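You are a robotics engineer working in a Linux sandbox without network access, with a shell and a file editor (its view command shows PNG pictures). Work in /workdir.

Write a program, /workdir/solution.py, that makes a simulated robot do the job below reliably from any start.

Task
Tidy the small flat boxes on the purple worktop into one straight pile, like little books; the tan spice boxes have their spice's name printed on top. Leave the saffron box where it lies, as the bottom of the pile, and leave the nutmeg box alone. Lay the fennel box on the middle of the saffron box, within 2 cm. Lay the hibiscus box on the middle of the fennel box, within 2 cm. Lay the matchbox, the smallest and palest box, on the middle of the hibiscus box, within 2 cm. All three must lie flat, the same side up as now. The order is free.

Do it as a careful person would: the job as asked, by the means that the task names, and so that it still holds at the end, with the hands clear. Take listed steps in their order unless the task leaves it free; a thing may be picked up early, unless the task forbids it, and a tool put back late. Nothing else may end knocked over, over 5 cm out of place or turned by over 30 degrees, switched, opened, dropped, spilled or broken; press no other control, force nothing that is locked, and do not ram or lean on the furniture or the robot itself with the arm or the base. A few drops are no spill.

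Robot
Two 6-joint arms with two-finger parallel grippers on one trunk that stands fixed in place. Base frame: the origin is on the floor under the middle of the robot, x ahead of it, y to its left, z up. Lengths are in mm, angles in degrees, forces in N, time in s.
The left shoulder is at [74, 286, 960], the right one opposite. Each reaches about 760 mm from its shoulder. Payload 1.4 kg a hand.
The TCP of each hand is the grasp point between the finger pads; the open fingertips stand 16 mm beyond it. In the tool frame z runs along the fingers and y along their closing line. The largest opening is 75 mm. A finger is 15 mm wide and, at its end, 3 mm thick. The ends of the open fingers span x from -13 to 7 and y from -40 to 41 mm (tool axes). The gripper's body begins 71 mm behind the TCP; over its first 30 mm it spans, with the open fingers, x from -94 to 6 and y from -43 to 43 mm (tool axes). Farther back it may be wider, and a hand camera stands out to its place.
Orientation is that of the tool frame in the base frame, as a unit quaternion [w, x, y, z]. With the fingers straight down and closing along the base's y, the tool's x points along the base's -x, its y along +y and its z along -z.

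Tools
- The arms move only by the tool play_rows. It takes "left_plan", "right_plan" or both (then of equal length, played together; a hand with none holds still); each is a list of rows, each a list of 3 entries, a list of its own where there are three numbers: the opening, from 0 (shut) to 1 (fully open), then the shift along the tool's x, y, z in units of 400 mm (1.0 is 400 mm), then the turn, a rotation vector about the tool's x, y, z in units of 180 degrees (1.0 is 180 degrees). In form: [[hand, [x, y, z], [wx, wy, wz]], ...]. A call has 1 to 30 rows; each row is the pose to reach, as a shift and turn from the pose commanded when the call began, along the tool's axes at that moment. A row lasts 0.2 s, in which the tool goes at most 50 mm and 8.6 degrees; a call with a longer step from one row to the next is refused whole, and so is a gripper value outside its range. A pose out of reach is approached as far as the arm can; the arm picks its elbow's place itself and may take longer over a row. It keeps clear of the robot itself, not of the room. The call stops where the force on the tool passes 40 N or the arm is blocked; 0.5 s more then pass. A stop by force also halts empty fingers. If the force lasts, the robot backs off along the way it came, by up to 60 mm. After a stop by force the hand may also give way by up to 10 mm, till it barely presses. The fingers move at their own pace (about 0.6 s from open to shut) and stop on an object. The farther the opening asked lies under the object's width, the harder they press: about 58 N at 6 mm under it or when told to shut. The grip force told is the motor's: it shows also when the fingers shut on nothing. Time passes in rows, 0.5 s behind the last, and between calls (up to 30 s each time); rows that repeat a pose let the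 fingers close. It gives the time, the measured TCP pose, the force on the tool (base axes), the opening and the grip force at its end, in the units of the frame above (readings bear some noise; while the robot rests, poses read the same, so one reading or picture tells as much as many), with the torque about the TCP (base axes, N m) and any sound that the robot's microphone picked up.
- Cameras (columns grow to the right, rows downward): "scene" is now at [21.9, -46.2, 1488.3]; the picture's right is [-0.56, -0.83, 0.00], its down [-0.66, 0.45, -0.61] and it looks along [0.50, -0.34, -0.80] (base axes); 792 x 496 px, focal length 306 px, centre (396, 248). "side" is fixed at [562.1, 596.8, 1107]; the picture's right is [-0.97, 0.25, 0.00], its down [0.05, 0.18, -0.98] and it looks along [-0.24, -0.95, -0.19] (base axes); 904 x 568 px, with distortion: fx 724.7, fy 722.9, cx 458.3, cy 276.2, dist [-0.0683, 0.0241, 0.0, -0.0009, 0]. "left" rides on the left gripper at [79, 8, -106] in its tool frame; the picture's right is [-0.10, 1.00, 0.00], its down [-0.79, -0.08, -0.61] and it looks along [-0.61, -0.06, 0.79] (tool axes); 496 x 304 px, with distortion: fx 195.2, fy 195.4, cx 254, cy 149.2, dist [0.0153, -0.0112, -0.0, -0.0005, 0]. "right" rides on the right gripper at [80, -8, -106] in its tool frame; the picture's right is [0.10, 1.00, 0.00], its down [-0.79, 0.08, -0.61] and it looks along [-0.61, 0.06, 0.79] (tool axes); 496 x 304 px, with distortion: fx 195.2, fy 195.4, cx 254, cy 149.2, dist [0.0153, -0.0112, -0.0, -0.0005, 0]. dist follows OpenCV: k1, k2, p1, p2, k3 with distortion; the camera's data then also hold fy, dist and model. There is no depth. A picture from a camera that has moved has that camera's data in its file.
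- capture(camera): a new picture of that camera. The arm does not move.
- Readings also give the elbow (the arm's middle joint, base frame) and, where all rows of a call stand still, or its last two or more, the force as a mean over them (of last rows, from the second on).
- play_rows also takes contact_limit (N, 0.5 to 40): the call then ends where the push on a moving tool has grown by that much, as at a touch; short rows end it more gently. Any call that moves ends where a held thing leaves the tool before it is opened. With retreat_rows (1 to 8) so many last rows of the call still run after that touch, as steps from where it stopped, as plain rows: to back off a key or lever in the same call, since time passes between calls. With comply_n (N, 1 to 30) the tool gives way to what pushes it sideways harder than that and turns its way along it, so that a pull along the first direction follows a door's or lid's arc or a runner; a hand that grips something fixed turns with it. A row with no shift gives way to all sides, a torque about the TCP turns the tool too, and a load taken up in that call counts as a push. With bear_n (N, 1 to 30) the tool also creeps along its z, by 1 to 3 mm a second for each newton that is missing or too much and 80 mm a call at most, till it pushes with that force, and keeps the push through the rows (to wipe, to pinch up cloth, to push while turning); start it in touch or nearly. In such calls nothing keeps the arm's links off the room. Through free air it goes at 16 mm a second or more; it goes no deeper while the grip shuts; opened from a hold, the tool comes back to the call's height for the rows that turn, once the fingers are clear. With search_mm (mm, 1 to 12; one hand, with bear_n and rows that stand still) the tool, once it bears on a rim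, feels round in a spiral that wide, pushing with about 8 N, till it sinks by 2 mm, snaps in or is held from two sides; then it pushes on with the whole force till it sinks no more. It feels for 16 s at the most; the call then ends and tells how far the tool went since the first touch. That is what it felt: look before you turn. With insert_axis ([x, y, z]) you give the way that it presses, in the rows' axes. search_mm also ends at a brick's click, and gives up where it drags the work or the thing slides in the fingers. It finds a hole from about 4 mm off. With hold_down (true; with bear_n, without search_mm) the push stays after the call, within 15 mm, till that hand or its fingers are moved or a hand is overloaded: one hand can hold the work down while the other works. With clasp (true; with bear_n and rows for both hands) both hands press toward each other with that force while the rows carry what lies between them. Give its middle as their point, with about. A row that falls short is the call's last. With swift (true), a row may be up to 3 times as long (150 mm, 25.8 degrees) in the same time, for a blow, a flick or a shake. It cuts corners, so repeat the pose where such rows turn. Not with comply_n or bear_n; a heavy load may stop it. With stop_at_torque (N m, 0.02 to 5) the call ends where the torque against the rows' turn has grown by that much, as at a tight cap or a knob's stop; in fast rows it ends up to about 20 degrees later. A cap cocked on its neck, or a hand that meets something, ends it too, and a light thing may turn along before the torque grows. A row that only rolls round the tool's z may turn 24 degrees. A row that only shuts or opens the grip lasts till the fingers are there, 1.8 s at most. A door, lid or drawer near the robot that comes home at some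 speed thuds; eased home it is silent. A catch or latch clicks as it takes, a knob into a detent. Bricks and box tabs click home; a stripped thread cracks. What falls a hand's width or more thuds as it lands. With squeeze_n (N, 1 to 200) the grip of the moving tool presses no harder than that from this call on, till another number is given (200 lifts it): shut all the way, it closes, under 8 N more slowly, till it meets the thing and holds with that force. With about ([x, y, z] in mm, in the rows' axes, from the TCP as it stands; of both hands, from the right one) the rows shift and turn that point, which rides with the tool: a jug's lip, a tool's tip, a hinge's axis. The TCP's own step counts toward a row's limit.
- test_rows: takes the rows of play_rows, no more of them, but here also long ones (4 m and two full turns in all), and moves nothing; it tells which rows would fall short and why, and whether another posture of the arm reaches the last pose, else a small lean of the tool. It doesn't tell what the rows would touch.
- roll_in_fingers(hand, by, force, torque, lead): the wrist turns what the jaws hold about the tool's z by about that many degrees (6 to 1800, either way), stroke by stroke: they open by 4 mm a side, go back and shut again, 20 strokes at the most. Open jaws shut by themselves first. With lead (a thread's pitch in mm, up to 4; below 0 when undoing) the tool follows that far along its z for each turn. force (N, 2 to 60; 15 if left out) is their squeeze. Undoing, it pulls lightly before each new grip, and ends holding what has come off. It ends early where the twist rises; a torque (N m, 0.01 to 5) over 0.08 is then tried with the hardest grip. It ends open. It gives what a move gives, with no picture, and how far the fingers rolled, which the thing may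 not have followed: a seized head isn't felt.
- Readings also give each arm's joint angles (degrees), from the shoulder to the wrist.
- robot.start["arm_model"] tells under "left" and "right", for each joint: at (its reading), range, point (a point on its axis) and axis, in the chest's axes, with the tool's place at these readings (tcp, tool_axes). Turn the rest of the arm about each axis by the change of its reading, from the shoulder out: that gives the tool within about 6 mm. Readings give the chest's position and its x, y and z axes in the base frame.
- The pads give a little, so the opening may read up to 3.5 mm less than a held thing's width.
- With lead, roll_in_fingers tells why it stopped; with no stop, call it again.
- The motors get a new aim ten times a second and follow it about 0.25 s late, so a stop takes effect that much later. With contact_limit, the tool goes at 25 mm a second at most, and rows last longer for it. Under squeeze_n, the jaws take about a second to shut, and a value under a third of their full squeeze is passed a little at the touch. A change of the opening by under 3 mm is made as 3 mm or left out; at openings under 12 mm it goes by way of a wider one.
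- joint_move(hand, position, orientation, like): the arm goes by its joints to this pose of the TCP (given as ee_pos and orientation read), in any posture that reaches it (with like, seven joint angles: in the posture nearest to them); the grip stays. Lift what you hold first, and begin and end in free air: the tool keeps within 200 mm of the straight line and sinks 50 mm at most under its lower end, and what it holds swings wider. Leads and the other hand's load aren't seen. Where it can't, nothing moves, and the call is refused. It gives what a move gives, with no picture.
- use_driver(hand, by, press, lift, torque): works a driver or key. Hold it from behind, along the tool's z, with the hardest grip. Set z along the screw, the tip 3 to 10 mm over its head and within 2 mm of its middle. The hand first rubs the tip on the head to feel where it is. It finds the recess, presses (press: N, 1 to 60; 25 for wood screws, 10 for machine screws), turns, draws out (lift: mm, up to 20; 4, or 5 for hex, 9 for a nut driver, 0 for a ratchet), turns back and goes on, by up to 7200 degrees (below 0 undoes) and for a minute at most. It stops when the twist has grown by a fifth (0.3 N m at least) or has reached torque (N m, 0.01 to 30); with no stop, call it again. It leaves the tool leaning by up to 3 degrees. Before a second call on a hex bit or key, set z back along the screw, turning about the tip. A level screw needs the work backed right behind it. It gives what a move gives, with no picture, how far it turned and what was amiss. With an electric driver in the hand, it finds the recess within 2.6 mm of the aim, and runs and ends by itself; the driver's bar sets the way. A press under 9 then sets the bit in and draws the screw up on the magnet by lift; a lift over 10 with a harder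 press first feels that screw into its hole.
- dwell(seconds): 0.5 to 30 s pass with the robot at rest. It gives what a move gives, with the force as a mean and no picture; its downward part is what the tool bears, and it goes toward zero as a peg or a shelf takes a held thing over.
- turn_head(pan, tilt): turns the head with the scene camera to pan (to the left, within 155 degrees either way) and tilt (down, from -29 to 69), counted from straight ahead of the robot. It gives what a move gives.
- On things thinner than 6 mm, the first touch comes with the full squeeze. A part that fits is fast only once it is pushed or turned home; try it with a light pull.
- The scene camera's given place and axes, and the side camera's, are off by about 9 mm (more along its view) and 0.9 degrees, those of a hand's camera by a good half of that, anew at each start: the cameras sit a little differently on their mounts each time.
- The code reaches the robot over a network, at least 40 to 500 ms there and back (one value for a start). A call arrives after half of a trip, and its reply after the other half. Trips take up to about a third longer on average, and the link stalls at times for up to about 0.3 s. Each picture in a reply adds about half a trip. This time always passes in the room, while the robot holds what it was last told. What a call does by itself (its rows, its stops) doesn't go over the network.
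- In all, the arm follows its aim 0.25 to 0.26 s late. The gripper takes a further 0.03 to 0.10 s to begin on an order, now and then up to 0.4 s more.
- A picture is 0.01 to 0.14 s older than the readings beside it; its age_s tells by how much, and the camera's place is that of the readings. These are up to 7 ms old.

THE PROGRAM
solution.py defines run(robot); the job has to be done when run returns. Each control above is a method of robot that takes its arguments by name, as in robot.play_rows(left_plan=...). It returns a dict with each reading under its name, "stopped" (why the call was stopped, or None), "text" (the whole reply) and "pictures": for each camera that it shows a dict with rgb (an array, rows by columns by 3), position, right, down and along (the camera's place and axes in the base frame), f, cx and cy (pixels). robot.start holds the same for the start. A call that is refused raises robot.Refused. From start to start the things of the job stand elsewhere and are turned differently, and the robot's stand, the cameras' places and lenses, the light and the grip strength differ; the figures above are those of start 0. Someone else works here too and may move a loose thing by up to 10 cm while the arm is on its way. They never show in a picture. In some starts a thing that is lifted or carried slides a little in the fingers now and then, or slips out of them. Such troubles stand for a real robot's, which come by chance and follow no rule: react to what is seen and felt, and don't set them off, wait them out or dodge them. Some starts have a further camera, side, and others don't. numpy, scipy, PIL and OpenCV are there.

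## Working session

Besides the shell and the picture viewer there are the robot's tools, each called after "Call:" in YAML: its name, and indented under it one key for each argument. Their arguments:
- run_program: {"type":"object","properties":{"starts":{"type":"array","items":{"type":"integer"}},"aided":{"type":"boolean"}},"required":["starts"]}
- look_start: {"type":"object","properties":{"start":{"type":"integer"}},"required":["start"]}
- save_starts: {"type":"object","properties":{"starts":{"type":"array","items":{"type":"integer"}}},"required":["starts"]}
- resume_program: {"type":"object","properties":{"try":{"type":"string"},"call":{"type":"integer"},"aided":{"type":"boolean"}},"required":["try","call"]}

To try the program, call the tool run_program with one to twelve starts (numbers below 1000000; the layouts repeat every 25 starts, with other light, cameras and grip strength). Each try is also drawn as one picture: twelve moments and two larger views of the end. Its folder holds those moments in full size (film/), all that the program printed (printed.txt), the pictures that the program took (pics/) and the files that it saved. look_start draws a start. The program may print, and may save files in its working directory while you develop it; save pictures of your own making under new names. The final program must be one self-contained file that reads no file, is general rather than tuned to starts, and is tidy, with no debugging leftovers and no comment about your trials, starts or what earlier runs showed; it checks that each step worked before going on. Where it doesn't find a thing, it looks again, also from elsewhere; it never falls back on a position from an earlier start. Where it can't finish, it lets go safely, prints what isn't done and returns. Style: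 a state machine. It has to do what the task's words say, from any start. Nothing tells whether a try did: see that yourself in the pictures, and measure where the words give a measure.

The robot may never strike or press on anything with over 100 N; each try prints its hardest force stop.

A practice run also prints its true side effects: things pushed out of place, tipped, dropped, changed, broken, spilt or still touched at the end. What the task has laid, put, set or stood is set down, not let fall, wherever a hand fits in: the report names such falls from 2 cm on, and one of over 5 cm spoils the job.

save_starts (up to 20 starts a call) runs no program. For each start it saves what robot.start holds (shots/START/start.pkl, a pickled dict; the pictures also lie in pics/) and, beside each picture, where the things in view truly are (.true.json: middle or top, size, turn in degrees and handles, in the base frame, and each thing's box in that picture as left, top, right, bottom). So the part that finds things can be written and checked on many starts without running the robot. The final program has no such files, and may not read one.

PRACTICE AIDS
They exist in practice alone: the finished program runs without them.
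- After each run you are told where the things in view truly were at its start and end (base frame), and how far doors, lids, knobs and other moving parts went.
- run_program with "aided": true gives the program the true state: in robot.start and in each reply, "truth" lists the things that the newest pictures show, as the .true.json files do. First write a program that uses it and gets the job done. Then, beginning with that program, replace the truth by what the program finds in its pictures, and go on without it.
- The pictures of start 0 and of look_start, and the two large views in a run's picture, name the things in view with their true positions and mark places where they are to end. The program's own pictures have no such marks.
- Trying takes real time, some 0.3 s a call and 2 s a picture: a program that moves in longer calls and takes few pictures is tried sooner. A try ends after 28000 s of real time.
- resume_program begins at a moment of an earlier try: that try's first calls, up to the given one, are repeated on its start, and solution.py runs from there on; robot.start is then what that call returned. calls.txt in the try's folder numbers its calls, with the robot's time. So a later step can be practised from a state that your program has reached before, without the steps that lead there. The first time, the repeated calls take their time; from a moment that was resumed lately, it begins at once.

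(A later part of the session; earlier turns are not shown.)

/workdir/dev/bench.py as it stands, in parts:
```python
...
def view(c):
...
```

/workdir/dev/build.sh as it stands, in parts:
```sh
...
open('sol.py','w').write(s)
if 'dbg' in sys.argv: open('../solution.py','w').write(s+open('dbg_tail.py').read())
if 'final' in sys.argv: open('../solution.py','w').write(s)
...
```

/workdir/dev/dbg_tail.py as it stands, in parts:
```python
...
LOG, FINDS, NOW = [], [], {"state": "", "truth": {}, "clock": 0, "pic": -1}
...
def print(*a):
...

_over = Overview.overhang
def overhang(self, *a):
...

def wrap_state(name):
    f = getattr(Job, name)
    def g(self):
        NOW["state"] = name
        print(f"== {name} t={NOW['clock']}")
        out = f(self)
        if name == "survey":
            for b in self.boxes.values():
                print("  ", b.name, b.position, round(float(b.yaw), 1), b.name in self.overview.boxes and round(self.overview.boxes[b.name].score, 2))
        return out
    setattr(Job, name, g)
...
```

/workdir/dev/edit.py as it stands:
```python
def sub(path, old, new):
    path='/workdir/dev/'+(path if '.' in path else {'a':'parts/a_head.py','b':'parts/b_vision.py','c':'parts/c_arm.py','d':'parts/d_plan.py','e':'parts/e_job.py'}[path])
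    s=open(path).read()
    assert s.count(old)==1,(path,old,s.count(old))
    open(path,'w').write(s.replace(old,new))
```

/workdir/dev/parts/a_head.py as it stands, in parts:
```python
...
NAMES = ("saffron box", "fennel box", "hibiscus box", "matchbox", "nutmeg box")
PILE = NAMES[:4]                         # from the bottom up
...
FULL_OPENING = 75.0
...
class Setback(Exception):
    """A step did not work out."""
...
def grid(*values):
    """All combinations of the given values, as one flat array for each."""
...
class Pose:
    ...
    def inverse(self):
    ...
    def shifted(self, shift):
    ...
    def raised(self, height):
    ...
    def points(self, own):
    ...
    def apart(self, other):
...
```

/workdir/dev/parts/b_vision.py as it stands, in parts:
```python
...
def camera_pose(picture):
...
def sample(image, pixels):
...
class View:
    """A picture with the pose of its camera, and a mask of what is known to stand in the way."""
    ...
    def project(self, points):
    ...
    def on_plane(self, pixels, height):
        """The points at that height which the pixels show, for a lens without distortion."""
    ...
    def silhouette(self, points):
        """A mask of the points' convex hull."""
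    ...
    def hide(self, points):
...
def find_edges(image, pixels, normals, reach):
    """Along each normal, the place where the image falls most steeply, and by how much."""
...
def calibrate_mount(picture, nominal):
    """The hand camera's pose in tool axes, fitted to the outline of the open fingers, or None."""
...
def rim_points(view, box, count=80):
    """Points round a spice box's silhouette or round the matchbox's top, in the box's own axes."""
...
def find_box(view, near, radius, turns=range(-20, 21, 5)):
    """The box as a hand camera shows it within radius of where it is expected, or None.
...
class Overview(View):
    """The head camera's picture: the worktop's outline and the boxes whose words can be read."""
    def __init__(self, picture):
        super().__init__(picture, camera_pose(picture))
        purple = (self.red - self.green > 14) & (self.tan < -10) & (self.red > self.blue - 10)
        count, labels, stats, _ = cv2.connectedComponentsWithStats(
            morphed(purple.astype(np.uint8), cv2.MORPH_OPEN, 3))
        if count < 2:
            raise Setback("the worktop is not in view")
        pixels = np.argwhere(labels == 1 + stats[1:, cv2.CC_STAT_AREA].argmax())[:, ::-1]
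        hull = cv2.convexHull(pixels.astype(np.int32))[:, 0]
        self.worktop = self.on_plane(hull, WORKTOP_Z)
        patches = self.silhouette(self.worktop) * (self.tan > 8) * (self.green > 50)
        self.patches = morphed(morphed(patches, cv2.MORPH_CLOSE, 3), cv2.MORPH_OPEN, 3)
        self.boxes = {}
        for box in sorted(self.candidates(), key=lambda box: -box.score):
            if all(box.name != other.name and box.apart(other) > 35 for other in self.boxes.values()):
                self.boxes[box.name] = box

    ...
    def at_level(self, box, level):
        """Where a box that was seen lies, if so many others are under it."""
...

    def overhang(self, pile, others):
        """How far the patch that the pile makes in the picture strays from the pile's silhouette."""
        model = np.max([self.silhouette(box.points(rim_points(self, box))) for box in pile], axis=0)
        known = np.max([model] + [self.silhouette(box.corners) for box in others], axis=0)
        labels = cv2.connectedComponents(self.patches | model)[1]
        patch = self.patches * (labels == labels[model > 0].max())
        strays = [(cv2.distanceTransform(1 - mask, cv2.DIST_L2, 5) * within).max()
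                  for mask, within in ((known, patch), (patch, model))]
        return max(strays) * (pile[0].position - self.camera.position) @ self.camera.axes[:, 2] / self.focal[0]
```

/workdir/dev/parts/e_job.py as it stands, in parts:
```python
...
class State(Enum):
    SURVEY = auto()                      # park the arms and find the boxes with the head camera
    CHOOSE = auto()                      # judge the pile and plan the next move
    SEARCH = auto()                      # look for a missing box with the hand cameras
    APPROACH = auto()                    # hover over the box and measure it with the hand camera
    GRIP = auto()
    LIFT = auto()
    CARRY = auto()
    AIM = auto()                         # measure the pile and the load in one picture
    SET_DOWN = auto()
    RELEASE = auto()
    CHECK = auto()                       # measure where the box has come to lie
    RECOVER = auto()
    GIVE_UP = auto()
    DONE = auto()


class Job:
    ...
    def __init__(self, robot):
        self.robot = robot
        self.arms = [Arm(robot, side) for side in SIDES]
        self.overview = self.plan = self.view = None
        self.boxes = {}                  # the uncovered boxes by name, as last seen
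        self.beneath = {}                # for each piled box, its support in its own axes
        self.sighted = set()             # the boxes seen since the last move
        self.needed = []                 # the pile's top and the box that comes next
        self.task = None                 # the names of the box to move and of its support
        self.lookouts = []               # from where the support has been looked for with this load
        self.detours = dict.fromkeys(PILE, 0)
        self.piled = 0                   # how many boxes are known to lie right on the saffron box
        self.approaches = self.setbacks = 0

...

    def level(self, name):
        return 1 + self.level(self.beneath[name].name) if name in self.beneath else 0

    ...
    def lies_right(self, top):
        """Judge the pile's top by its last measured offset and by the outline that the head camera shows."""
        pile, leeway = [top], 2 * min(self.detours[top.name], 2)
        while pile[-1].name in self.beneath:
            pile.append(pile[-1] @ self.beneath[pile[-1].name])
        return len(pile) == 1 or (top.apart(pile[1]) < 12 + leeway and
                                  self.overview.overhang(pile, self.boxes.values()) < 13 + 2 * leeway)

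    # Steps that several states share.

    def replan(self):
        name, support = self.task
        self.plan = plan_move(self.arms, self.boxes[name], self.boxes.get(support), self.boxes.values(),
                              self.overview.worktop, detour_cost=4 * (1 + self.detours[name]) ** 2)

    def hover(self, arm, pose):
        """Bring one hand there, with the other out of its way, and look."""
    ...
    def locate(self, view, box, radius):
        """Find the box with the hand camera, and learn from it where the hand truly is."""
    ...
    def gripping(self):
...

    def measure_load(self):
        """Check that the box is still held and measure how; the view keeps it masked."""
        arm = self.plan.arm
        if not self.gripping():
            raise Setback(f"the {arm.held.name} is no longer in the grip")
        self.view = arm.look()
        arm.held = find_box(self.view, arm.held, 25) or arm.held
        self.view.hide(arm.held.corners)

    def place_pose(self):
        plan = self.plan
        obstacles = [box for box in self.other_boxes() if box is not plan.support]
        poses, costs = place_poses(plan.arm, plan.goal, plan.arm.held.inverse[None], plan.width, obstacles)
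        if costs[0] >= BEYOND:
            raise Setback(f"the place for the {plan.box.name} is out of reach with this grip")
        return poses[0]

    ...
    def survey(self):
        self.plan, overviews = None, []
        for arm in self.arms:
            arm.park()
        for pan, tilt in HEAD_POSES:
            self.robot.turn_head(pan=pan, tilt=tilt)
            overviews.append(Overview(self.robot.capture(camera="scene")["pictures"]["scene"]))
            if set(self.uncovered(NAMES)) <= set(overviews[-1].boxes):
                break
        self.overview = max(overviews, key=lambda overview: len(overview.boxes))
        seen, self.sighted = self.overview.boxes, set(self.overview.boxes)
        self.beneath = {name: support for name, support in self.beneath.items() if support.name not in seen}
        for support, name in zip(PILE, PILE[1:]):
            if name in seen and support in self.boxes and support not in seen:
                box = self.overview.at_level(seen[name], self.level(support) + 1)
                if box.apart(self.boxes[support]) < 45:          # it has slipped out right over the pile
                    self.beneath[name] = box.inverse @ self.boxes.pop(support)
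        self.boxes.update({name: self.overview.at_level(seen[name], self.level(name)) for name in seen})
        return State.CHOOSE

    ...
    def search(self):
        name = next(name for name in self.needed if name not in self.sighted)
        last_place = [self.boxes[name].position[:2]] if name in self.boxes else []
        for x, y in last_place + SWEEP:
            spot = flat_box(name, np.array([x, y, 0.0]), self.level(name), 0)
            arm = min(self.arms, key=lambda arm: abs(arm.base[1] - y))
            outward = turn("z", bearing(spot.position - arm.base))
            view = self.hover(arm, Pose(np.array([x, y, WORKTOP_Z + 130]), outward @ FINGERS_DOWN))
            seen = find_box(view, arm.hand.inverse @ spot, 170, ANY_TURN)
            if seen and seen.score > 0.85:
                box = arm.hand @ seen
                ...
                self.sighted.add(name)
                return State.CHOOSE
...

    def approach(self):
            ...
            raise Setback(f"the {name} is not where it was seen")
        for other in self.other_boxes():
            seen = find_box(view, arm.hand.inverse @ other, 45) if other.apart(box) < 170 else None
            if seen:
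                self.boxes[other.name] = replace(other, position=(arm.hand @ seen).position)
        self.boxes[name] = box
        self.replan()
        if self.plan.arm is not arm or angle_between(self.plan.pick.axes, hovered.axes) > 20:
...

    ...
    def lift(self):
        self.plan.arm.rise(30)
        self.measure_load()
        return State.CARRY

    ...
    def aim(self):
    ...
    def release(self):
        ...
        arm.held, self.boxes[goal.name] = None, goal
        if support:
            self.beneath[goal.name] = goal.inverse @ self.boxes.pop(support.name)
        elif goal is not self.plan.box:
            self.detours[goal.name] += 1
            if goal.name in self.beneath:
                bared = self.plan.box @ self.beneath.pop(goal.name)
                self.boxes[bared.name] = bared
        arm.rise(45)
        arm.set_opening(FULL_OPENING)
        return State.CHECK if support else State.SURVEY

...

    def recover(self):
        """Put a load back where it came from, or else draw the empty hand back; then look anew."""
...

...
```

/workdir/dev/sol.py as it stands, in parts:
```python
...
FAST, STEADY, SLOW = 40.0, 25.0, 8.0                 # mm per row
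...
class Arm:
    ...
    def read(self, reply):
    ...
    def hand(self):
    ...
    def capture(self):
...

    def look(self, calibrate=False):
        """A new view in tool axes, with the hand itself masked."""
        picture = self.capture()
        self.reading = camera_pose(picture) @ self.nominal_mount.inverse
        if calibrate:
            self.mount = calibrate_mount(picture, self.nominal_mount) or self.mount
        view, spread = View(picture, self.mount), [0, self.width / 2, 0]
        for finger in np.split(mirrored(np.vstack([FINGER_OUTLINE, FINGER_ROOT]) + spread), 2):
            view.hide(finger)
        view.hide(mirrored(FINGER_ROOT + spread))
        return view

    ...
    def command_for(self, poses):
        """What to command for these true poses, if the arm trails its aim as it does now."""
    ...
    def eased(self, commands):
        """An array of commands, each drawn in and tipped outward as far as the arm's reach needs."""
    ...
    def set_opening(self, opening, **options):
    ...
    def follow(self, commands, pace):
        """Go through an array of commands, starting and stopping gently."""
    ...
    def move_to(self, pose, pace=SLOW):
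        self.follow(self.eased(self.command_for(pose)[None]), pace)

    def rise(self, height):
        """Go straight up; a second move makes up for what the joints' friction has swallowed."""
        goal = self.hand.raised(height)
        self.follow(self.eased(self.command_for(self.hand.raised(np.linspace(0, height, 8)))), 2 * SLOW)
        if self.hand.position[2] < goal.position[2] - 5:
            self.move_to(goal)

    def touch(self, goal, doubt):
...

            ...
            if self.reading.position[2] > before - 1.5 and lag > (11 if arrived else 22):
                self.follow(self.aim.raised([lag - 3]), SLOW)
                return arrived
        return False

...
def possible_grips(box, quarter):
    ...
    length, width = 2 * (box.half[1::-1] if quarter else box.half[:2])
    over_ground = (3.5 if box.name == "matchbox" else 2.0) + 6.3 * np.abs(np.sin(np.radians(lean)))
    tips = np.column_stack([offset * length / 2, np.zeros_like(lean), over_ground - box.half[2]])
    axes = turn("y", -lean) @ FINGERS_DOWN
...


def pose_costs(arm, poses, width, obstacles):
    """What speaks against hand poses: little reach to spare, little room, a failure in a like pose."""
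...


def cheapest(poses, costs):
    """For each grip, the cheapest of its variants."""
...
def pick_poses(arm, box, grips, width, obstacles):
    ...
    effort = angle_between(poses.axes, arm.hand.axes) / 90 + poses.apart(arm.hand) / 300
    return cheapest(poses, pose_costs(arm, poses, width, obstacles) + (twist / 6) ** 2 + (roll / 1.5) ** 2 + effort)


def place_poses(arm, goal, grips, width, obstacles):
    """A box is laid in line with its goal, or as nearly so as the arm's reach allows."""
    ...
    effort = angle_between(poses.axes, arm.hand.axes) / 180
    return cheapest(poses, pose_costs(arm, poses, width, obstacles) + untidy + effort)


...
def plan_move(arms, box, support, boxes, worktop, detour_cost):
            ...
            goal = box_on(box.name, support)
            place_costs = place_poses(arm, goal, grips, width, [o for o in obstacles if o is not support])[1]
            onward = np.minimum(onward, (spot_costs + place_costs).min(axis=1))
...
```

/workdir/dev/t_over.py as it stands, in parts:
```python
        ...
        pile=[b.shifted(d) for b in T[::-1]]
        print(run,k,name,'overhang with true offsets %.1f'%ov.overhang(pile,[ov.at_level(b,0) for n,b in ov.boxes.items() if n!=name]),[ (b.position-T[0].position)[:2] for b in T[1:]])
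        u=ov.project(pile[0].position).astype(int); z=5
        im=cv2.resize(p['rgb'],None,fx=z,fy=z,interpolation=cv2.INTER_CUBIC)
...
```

```bash
cd /workdir/dev; python3 - <<'E'
from edit import sub
sub('b','''find_edges(view.pale if box.name == "matchbox" else view.tan,
                                     pixels, normals, 1.5 + 1.5 * blur)''','''find_edges(face, pixels, normals, 1.5 + 1.5 * blur)''')
sub('b','''    for blur in blurs:
''','''    face = view.pale if box.name == "matchbox" else view.tan + 0.15 * view.green
    for blur in blurs:
''')
E
for r in 009_start1 009_start6; do awk '/== set_down/{p=1;c++} /== survey/{p=0} p&&c<=2' ../runs/$r/trace.txt | grep -v "find\|^==" | cut -c1-175; done | head -75
```

```text
     23 t38 l n 3 hand [576.1 266.8 874.4] [-18.1  20.   -0.3] lag [-0.1 -0.2  4.8] [ 0.2 -0.5  0.5] m [ 21.1 209. ] w 58.9 F [0.4, 0.8, 1.0] 
     24 t39 l n 1 hand [575.7 266.5 869. ] [-18.7  19.7  -0.3] lag [-0.5  0.2  4. ] [ 0.2 -0.   0.2] m [ 25.2 208.5] w 58.9 F [-12.8, 1.4, -1.6] 
     25 t40 l n 2 hand [578.  266.4 863. ] [-18.7  20.   -0.2] lag [1.5 0.5 7.3] [ 0.2 -0.4  0.2] m [ 26.4 208.6] w 58.9 F [-5.0, 0.6, 1.2] 
     26 t41 l n 1 hand [577.6 265.6 859.4] [-18.8  20.2  -0.2] lag [ 2.4 -0.1  7.7] [ 0.1 -0.5  0.1] m [ 29.9 208.7] w 58.9 F [6.9, 0.1, 3.5] 
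     27 t42 l n 1 hand [578.  266.5 859. ] [-18.7  20.4  -0.1] lag [ 3.8  0.5 11.3] [ 0.2 -0.7  0.2] m [ 31.9 208.6] w 58.9 F [6.6, 0.1, 4.6] 
     28 t43 l n 2 hand [578.1 266.3 859.4] [-18.7  20.4  -0.2] lag [3.9 0.3 3.4] [ 0.1 -0.7  0.2] m [ 29.7 208.6] w 58.9 F [-3.6, -1.5, 1.0] 
      TRUTH fennel box [580.0, 263.0, 849.0] -> [578.0, 257.0, 849.0] yaw -17.0 tilt 0
      TRUTH saffron box [580.0, 260.0, 833.0] -> [578.0, 253.0, 833.0] yaw -17.0 tilt 0
     29 t44 l n 1 hand [578.9 266.6 859.6] [-18.5  20.7   0. ] lag [4.7 0.6 3.6] [ 0.2 -1.1  0.4] m [ 29.7 208.6] w 74.7 F [5.0, -0.7, 1.6] 
     30 t46 l n 5 hand [570.9 266.8 891.8] [-18.9  18.6  -0.8] lag [-3.3  0.8 -9.2] [0.1 1.1 0. ] m [ 15.3 208.6] w 74.7 F [-1.9, -0.9, -3.3] 
     31 t47 l n 3 hand [581.1 265.1 911.4] [-18.7  21.5  -0. ] lag [-1.1 -0.7 -2.4] [-0.3  0.4 -0.1] m [ 12.4 208.8] w 74.7 F [10.4, -0.2, 2.6] 
     32 t48 l n 1 hand [581.4 265.8 911. ] [-18.7  21.4  -0. ] lag [-0.8  0.  -2.8] [-0.3  0.5 -0.1] m [ 12.4 209.2] w 74.7 F [3.5, 0.2, 0.7] 
The fennel box lies 6 mm from the middle of the saffron box.
     53 t84 l n 2 hand [571.9 264.3 892.9] [-16.1  25.6  -0.3] lag [ 0.7 -1.   8.4] [-0.1 -0.7  0.5] m [ 45.7 212.3] w 58.9 F [-0.4, -0.3, 1.9] 
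     54 t85 l n 2 hand [568.6 264.8 882.5] [-16.4  25.1  -0.2] lag [-0.9 -0.2  5.3] [-0.  -0.6  0.4] m [ 48.6 211.9] w 58.9 F [2.9, -0.2, 0.8] 
     55 t86 l n 1 hand [568.9 264.2 881.2] [-16.4  24.9  -0.3] lag [-2.2  0.1  2.9] [ 0.  -0.2  0.3] m [ 48.7 212.2] w 58.9 F [-6.9, 0.9, -0.5] 
     56 t87 l n 2 hand [570.2 264.1 876.5] [-16.4  24.7  -0.2] lag [-1.8  0.1  3.8] [0.2 0.  0.3] m [ 49.2 212.2] w 58.9 F [-2.9, 0.0, -0.2] 
     57 t88 l n 1 hand [573.  263.9 876. ] [-16.5  25.3  -0.1] lag [1.  0.  7.3] [ 0.1 -0.6  0.2] m [ 50.9 212.2] w 58.9 F [0.3, -0.1, 1.1] 
     58 t89 l n 1 hand [574.2 263.7 874.5] [-16.5  26.   -0.1] lag [ 4.2 -0.2  9.8] [-0.1 -1.3  0.2] m [ 54.  212.2] w 58.9 F [11.3, -0.9, 4.2] 
     59 t90 l n 1 hand [574.2 262.5 874.2] [-16.5  26.8   0. ] lag [ 7.  -1.6 13.5] [-0.2 -2.   0.2] m [ 57.9 212.2] w 58.9 F [6.0, -0.6, 5.1] 
     60 t92 l n 3 hand [574.  262.8 874.8] [-16.6  26.6  -0.1] lag [ 6.8 -1.3  3.6] [-0.3 -1.9  0.2] m [ 54.7 212.2] w 58.9 F [-1.2, 0.0, 0.3] 
      TRUTH hibiscus box [579.0, 255.0, 865.0] -> [576.0, 255.0, 865.0] yaw -17.0 tilt 0
     61 t93 l n 1 hand [570.1 263.4 874.7] [-16.5  25.8  -0.5] lag [ 2.9 -0.7  3.5] [-0.4 -0.9  0.2] m [ 54.7 212.2] w 74.7 F [-2.7, -0.5, 0.1] 
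     62 t95 l n 5 hand [566.  263.6 907.5] [-16.5  23.9  -0.9] lag [-1.2 -0.5 -8.7] [-0.3  1.   0.2] m [ 38.5 212.2] w 74.7 F [-6.7, -0.1, -3.5] 
     63 t96 l n 3 hand [570.1 263.2 919.5] [-16.6  25.4  -0.4] lag [-1.2 -0.7 -8.9] [-0.1  1.3  0.1] m [ 37.6 212.2] w 74.7 F [-7.1, -0.4, -3.1] 
     64 t97 l n 1 hand [570.3 263.3 920. ] [-16.6  25.5  -0.5] lag [-1.  -0.6 -8.4] [-0.2  1.2  0.1] m [ 37.6 212.2] w 74.7 F [-1.0, -0.2, -2.5] 
The hibiscus box lies 1 mm from the middle of the fennel box.
     32 t47 r n 4 hand [ 495.5 -124.6  862.7] [-62.5 -30.    0.9] lag [-0.5  1.4 -1.4] [ 0.2  0.7 -0.2] m [ 27.4 100.2] w 59.6 F [5.1, 0.9, -0.3] 
     33 t48 r n 2 hand [ 492.8 -125.2  853.3] [-62.4 -30.1   0.7] lag [-0.8  1.2 -3.3] [0.3 0.8 0. ] m [ 35.5 100. ] w 59.6 F [5.3, 1.0, 0.3] 
     34 t49 r n 2 hand [ 494.5 -125.3  849.6] [-62.4 -29.8   1.3] lag [0.6 1.  1.1] [ 0.3  0.1 -0. ] m [ 38.7 100. ] w 59.6 F [8.2, 1.6, 0.1] 
     35 t49 r n 1 hand [ 493.3 -124.8  844.2] [-62.4 -29.8   1.3] lag [0.4 1.3 0.2] [ 0.3  0.1 -0. ] m [42.1 99.9] w 59.6 F [8.7, 0.6, -0.9] 
     36 t50 r n 1 hand [ 493.7 -124.5  842.3] [-62.3 -29.7   1.5] lag [0.8 1.7 2.3] [ 0.3 -0.1  0.1] m [43.5 99.9] w 59.6 F [-2.2, -0.2, -0.2] 
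     37 t51 r n 1 hand [ 493.9 -125.3  839.8] [-62.3 -29.7   1.7] lag [1.4 1.2 3.8] [ 0.4 -0.2  0.1] m [ 45. 100.] w 59.6 F [0.9, 0.2, 1.0] 
     38 t52 r n 1 hand [ 494.1 -124.6  839.4] [-62.4 -29.8   1.8] lag [2.1 1.7 7.4] [ 0.5 -0.3 -0. ] m [46.6 99.9] w 59.6 F [3.8, 0.4, 1.9] 
     39 t52 r n 1 hand [ 493.6 -123.3  839. ] [-62.6 -30.3   1.9] lag [ 2.3  3.3 11. ] [ 1.  -0.2 -0.1] m [ 48.2 100. ] w 59.6 F [10.7, 0.1, 3.1] 
     40 t53 r n 1 hand [ 493.8 -124.2  838.6] [-62.8 -30.7   2.2] lag [ 2.8  3.6 14.6] [ 1.5 -0.3 -0.3] m [ 49.5 100.3] w 59.6 F [5.8, 0.4, 4.2] 
     41 t54 r n 3 hand [ 492.5 -123.8  839.6] [-62.8 -30.8   1.9] lag [1.5 4.  4. ] [ 1.4  0.  -0.3] m [ 45.7 100.3] w 59.2 F [6.7, 0.0, 1.2] 
     42 t55 r n 1 hand [ 492.  -125.6  837.8] [-62.5 -30.    1.5] lag [1.  2.2 2.2] [ 0.6  0.1 -0.1] m [ 45.7 100.3] w 75.1 F [2.0, 0.7, 0.6] 
     43 t57 r n 5 hand [ 489.  -126.   874.3] [-62.5 -30.3   0.3] lag [-2.   1.8 -6.3] [ 0.3  1.2 -0.1] m [ 29.6 100.3] w 75.1 F [-0.4, 0.0, -2.0] 
     44 t58 r n 2 hand [ 492.5 -127.   883.6] [-62.6 -29.9   1.5] lag [-1.5  0.4 -5.5] [ 0.2  1.2 -0.2] m [ 28.9 100.3] w 75.1 F [6.2, 0.0, -0.5] 
     45 t59 r n 1 hand [ 492.4 -126.7  883.5] [-62.6 -29.8   1.4] lag [-1.6  0.7 -5.6] [ 0.1  1.2 -0.1] m [ 28.9 100.4] w 75.1 F [4.0, 0.2, -0.6] 
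     65 t89 r n 2 hand [557.4  27.5 873.3] [10.3 34.8 -0.2] lag [ 0.2 -1.2  4.1] [ 0.3 -0.1 -0. ] m [ 31.6 188.9] w 58.8 F [-3.0, -4.3, 0.9] 
     66 t90 r n 2 hand [558.2  27.6 867.1] [10.4 35.  -0.1] lag [ 1.3 -1.2  7.9] [ 0.4 -0.4 -0. ] m [ 34.1 188.9] w 58.8 F [-0.5, -0.5, 2.3] 
     67 t91 r n 2 hand [556.2  28.  858.3] [10.5 34.8 -0.3] lag [ 0.2 -0.9  6.7] [ 0.2 -0.1  0.1] m [ 36.8 188.8] w 58.8 F [-5.5, -3.5, 1.5] 
     68 t91 r n 1 hand [557.5  29.6 857.7] [10.6 35.3  0. ] lag [ 1.   0.9 10.1] [ 0.6 -0.6  0.2] m [ 38.8 188.9] w 58.8 F [1.3, 0.3, 2.4] 
     69 t92 r n 1 hand [558.8  30.1 857.8] [10.5 35.8  0.1] lag [ 2.6  2.7 14.2] [ 0.8 -1.1  0.1] m [ 40.9 189. ] w 58.8 F [5.8, 3.8, 4.4] 
     70 t93 r n 3 hand [557.1  28.1 858.5] [10.4 35.3 -0.2] lag [0.9 0.7 3.7] [ 0.4 -0.6 -0. ] m [ 38.1 189. ] w 58.8 F [-6.0, -4.3, -1.2] 
     71 t94 r n 1 hand [556.6  28.2 859.4] [10.4 35.1 -0.2] lag [0.4 0.8 4.6] [ 0.4 -0.5 -0. ] m [ 38.1 189. ] w 74.7 F [-5.3, -5.1, -0.7] 
     72 t96 r n 5 hand [556.1  27.  899.4] [10.4 34.8 -0.4] lag [-0.1 -0.4 -0.4] [ 0.1 -0.1  0. ] m [ 24.5 189. ] w 74.7 F [-11.6, -8.4, -4.1] 
     73 t97 r n 1 hand [556.8  27.1 902.3] [10.5 34.9 -0.3] lag [ 0.6 -0.3  2.5] [ 0.2 -0.3  0.1] m [ 24.5 189. ] w 74.7 F [-4.8, -4.4, -1.7] 
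The fennel box lies 2 mm from the middle of the saffron box.
```

```bash
cd /workdir/dev; python3 - <<'E'
from edit import sub
s=open('parts/b_vision.py').read()
a=s.index('    def overhang(')
s=s[:a]+'''    def fit_under(self, top, hidden, others):
        """Shift the boxes under a pile's top to fill the patch round it; also tells what misfit remains."""
        def cover(boxes):
            return np.max([self.silhouette(box.points(rim_points(self, box))) for box in boxes], axis=0)

        hidden = [box.shifted((top.position - hidden[0].position) * [1, 1, 0]) for box in hidden]
        known = np.max([self.silhouette(box.corners) for box in [top] + others], axis=0)
        evidence = (2 * self.patches.astype(np.float32) - 1) * (1 - known)
        shifts = np.column_stack(grid(*[np.arange(-14, 14.1, 0.5)] * 2))
        votes = sample(evidence, np.argwhere(cover(hidden))[:, ::-1] + shifts[:, None]).sum(axis=1)
        middle, best = hidden[0].position, (votes - np.linalg.norm(shifts, axis=1)).argmax()
        shift = self.on_plane(self.project(middle) + shifts[best], middle[2]) - middle
        hidden = [box.shifted(shift) for box in hidden]

        model = cover([top] + hidden)
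        labels = cv2.connectedComponents(self.patches | model)[1]
        patch = self.patches * (labels == labels[model > 0].max())
        strays = [(cv2.distanceTransform(1 - (mask | known), cv2.DIST_L2, 5) * within).max()
                  for mask, within in ((model, patch), (patch, model))]
        return hidden, max(strays) * (middle - self.camera.position) @ self.camera.axes[:, 2] / self.focal[0]


'''
open('parts/b_vision.py','w').write(s)

sub('c','''    def look(self, calibrate=False):
        """A new view in tool axes, with the hand itself masked."""
        picture = self.capture()
        self.reading = camera_pose(picture) @ self.nominal_mount.inverse
        if calibrate:
            self.mount = calibrate_mount(picture, self.nominal_mount) or self.mount
        view, spread = View(picture, self.mount), [0, self.width / 2, 0]
''','''    def look(self, calibrate=False):
        """A new view in tool axes, with the hand masked; a load is measured anew and masked too."""
        picture = self.capture()
        self.reading = camera_pose(picture) @ self.nominal_mount.inverse
        if calibrate:
            self.mount = calibrate_mount(picture, self.nominal_mount) or self.mount
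        view, spread = View(picture, self.mount), [0, self.width / 2, 0]
        if self.held:
            self.held = find_box(view, self.held, 25) or self.held
            view.hide(self.held.corners)
''')
sub('c','''        self.follow(self.eased(self.command_for(pose)[None]), pace)
''','''        self.follow(self.eased(self.command_for(pose)[None]), pace)
        if np.linalg.norm(self.reading.position - self.aim.position) > 22:
            self.slacken()
            raise Setback(f"the {self.side} hand is held up on its way")

    def slacken(self):
        """Stop pressing: aim at where the hand is."""
        self.follow(self.reading.raised([1.0]), SLOW)
''')
sub('c','''                self.follow(self.aim.raised([lag - 3]), SLOW)
''','''                self.slacken()
''')
sub('d','''    over_ground = (3.5 if box.name == "matchbox" else 2.0) + 6.3 * np.abs(np.sin(np.radians(lean)))
''','''    over_ground = 3.5 + 6.3 * np.abs(np.sin(np.radians(lean)))
''')
sub('d','''def pose_costs(arm, poses, width, obstacles):''','''def beside(box, others):
    """Those of the other boxes that do not lie wholly lower than this one."""
    return [other for other in others if other.top > box.position[2] - 2]


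def pose_costs(arm, poses, width, obstacles):''')
sub('d','''    return cheapest(poses, pose_costs(arm, poses, width, obstacles) + (twist / 6) ** 2 + (roll / 1.5) ** 2 + effort)
''','''    awkward = (twist / 6) ** 2 + (roll / 1.5) ** 2
    return cheapest(poses, pose_costs(arm, poses, width, beside(box, obstacles)) + awkward + effort)
''')
sub('d','''pose_costs(arm, poses, width, obstacles) + untidy + effort)''','''pose_costs(arm, poses, width, beside(goal, obstacles)) + untidy + effort)''')
sub('d','''place_poses(arm, goal, grips, width, [o for o in obstacles if o is not support])[1]''','''place_poses(arm, goal, grips, width, obstacles)[1]''')

s=open('parts/e_job.py').read()
def between(s,a,b,new):
    i=s.index(a); j=s.index(b,i); return s[:i]+new+s[j:]
s=s.replace('''    CHECK = auto()                       # measure where the box has come to lie
''','')
s=s.replace('''    CHOOSE = auto()                      # judge the pile and plan the next move
''','''    CHOOSE = auto()                      # check how the pile lies and plan the next move
''')
s=between(s,'        self.boxes = {}  ','        self.sighted =','''        self.boxes = {}                  # the boxes by name, as last seen
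        self.lies_on = {}                # the name of each piled box's support
''')
s=s.replace('''        self.needed = []                 # the pile's top and the box that comes next
''','''        self.missing = None              # the name of the box to search for
''')
s=between(s,'    def level(self, name):','    # Steps that several','''    def under(self, name):
        """The names of the boxes under this one, from the top down."""
        return [self.lies_on[name]] + self.under(self.lies_on[name]) if name in self.lies_on else []

    def uncovered(self, names):
        return [name for name in names if name not in self.lies_on.values()]

    def topmost(self, name):
        return next(top for top in self.uncovered(NAMES) if top == name or name in self.under(top))

    def other_boxes(self):
        return [box for box in self.boxes.values() if box.name != self.plan.box.name]

    def lies_right(self, name):
        """Measure in the head's picture how the pile's top lies on the rest; a second try may be less neat."""
        top, under = self.boxes[name], self.under(name)
        others = [box for box in self.boxes.values() if box.name not in [name] + under]
        hidden, misfit = self.overview.fit_under(top, [self.boxes[lower] for lower in under], others)
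        self.boxes.update(zip(under, hidden))
        print(f"The {name} lies {top.apart(hidden[0]):.0f} mm from the middle of the {under[0]}.")
        leeway = 2 * min(self.detours[name], 2)
        return top.apart(hidden[0]) < 13 + leeway and misfit < 14 + 2 * leeway

''')
s=between(s,'    def measure_load(self):','    def place_pose(','''    def check_load(self):
        if not self.gripping():
            raise Setback(f"the {self.plan.box.name} is no longer in the grip")
        self.view = self.plan.arm.look()

''')
s=s.replace('self.measure_load()','self.check_load()')
s=s.replace('''        obstacles = [box for box in self.other_boxes() if box is not plan.support]
        poses, costs = place_poses(plan.arm, plan.goal, plan.arm.held.inverse[None], plan.width, obstacles)
''','''        poses, costs = place_poses(plan.arm, plan.goal, plan.arm.held.inverse[None], plan.width, self.other_boxes())
''')
s=between(s,'        self.beneath = {name: support for','        last_place =','''        self.lies_on = {name: lower for name, lower in self.lies_on.items() if lower not in seen}
        for name, box in seen.items():
            for lower in self.uncovered(set(self.boxes) - set(seen)):    # a slipped box may have fallen on one
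                if self.overview.at_level(box, len(self.under(lower)) + 1).apart(self.boxes[lower]) < 45:
                    self.lies_on.setdefault(name, lower)
            self.boxes[name] = self.overview.at_level(box, len(self.under(name)))
        return State.CHOOSE

    def choose(self):
        self.piled = max(k for k, name in enumerate(PILE) if self.under(name)[::-1] == list(PILE[:k]))
        needed = PILE[self.piled:self.piled + 2]
        for name in needed:
            self.missing = self.topmost(name)
            if self.missing not in self.sighted:
                return State.SEARCH
        blockers = [self.topmost(name) for name in needed if self.topmost(name) != name]
        if blockers:
            self.task = blockers[0], None
        elif self.piled and not self.lies_right(needed[0]):
            print(f"The {needed[0]} is laid anew.")
            self.piled -= 1
            self.task = needed[0], None
        elif len(needed) == 1:
            print("The pile is done.")
            return State.DONE
        else:
            self.task = needed[1], needed[0]
        self.replan()
        return State.APPROACH

    def search(self):
        name, level = self.missing, len(self.under(self.missing))
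''')
s=s.replace('self.level(name)','level')
s=s.replace('''        for other in self.other_boxes():
            seen = find_box(view, arm.hand.inverse @ other, 45) if other.apart(box) < 170 else None
            if seen:
                self.boxes[other.name] = replace(other, position=(arm.hand @ seen).position)
        self.boxes[name] = box
''','''        self.boxes[name] = box
''')
s=s.replace('''        self.check_load()
        place = self.place_pose()
        for height''','''        self.check_load()
        if self.plan.support:
            self.locate(self.view, self.plan.support, 15)
        place = self.place_pose()
        for height''')
s=between(s,'        if support:\n            self.beneath[goal.name]','    def recover(','''        if support:
            self.lies_on[goal.name] = support.name
        elif goal is not self.plan.box:
            self.lies_on.pop(goal.name, None)
            self.detours[goal.name] += 1
        arm.rise(45)
        arm.set_opening(FULL_OPENING)
        return State.SURVEY

''')
open('parts/e_job.py','w').write(s)

s=open('dbg_tail.py').read()
s=between(s,'_over = Overview.overhang','def wrap_state','''_over = Overview.fit_under
def fit_under(self, top, hidden, others):
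    h, v = _over(self, top, hidden, others)
    T = NOW["truth"]
    true = np.subtract(T[top.name]["centre"], T[h[0].name]["centre"])[:2] if top.name in T and h[0].name in T else None
    print(f"  overhang {v:.1f} offset", (top.position - h[0].position)[:2], "true", true, "support moved", (h[0].position - hidden[0].position)[:2])
    return h, v
Overview.fit_under = fit_under

''')
open('dbg_tail.py','w').write(s)
E
./build.sh dbg; python3 - <<'E'
from edit import sub
sub('t_over.py','''        print(run,k,name,'overhang with true offsets %.1f'%ov.overhang(pile,[ov.at_level(b,0) for n,b in ov.boxes.items() if n!=name]),[ (b.position-T[0].position)[:2] for b in T[1:]])
''','''        h,v=ov.fit_under(top,pile[1:],[ov.at_level(b,0) for n,b in ov.boxes.items() if n!=name])
        print(run,k,name,'misfit %.1f'%v,'offset',(top.position-h[0].position)[:2],'true',(T[-1].position-T[-2].position)[:2])
        pile=[top]+h
''')
E
python3 t_over.py 009_start1:35,67,104 009_start6:76,110,141 009_start8:68,97,129 009_start14:77,108,152 009_start4:36,72,109 009_start10:41,70,103 008_start0:38,70,113
```

```text
009_start1 35 fennel box misfit 3.1 offset [-0.   2.2] true [0. 4.]
009_start1 67 hibiscus box misfit 3.1 offset [-2.9 -4.9] true [-2. -2.]
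009_start1 104 matchbox misfit 6.1 offset [-0. -0.] true [1. 1.]
009_start6 76 fennel box misfit 2.7 offset [-0.  -5.5] true [-1. -6.]
009_start6 110 hibiscus box misfit 2.7 offset [-3.5  2.6] true [-3.  0.]
009_start6 141 matchbox misfit 2.6 offset [-3.5 -8. ] true [-3. -8.]
009_start8 68 fennel box misfit 2.5 offset [0.  2.5] true [0. 2.]
009_start8 97 hibiscus box misfit 2.5 offset [0.  2.5] true [0. 2.]
009_start8 129 matchbox misfit 2.5 offset [0.  2.5] true [0. 2.]
009_start14 77 fennel box misfit 2.1 offset [-2.7 -2.3] true [-1.  0.]
009_start14 108 hibiscus box misfit 2.1 offset [ 0.  -6.3] true [ 1. -6.]
009_start14 152 matchbox misfit 4.5 offset [-13.   -0.7] true [-13.  -1.]
009_start4 36 fennel box misfit 2.7 offset [-3.3  5.6] true [-1.  2.]
009_start4 72 hibiscus box misfit 2.6 offset [-0.  -2.6] true [ 0. -3.]
009_start4 109 matchbox misfit 5.2 offset [-3.2 -2.3] true [-3. -3.]
009_start10 41 fennel box misfit 2.6 offset [-0.   2.6] true [-1.  2.]
009_start10 70 hibiscus box misfit 2.6 offset [ 0.  -2.6] true [-1. -1.]
009_start10 103 matchbox misfit 3.6 offset [ 0. -0.] true [0. 0.]
008_start0 38 fennel box misfit 2.8 offset [3.6 8.2] true [6. 7.]
008_start0 70 hibiscus box misfit 2.7 offset [-3.6 -2.6] true [ 1. -4.]
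008_start0 113 matchbox misfit 2.7 offset [-7.2 -5.1] true [-3. -6.]
```

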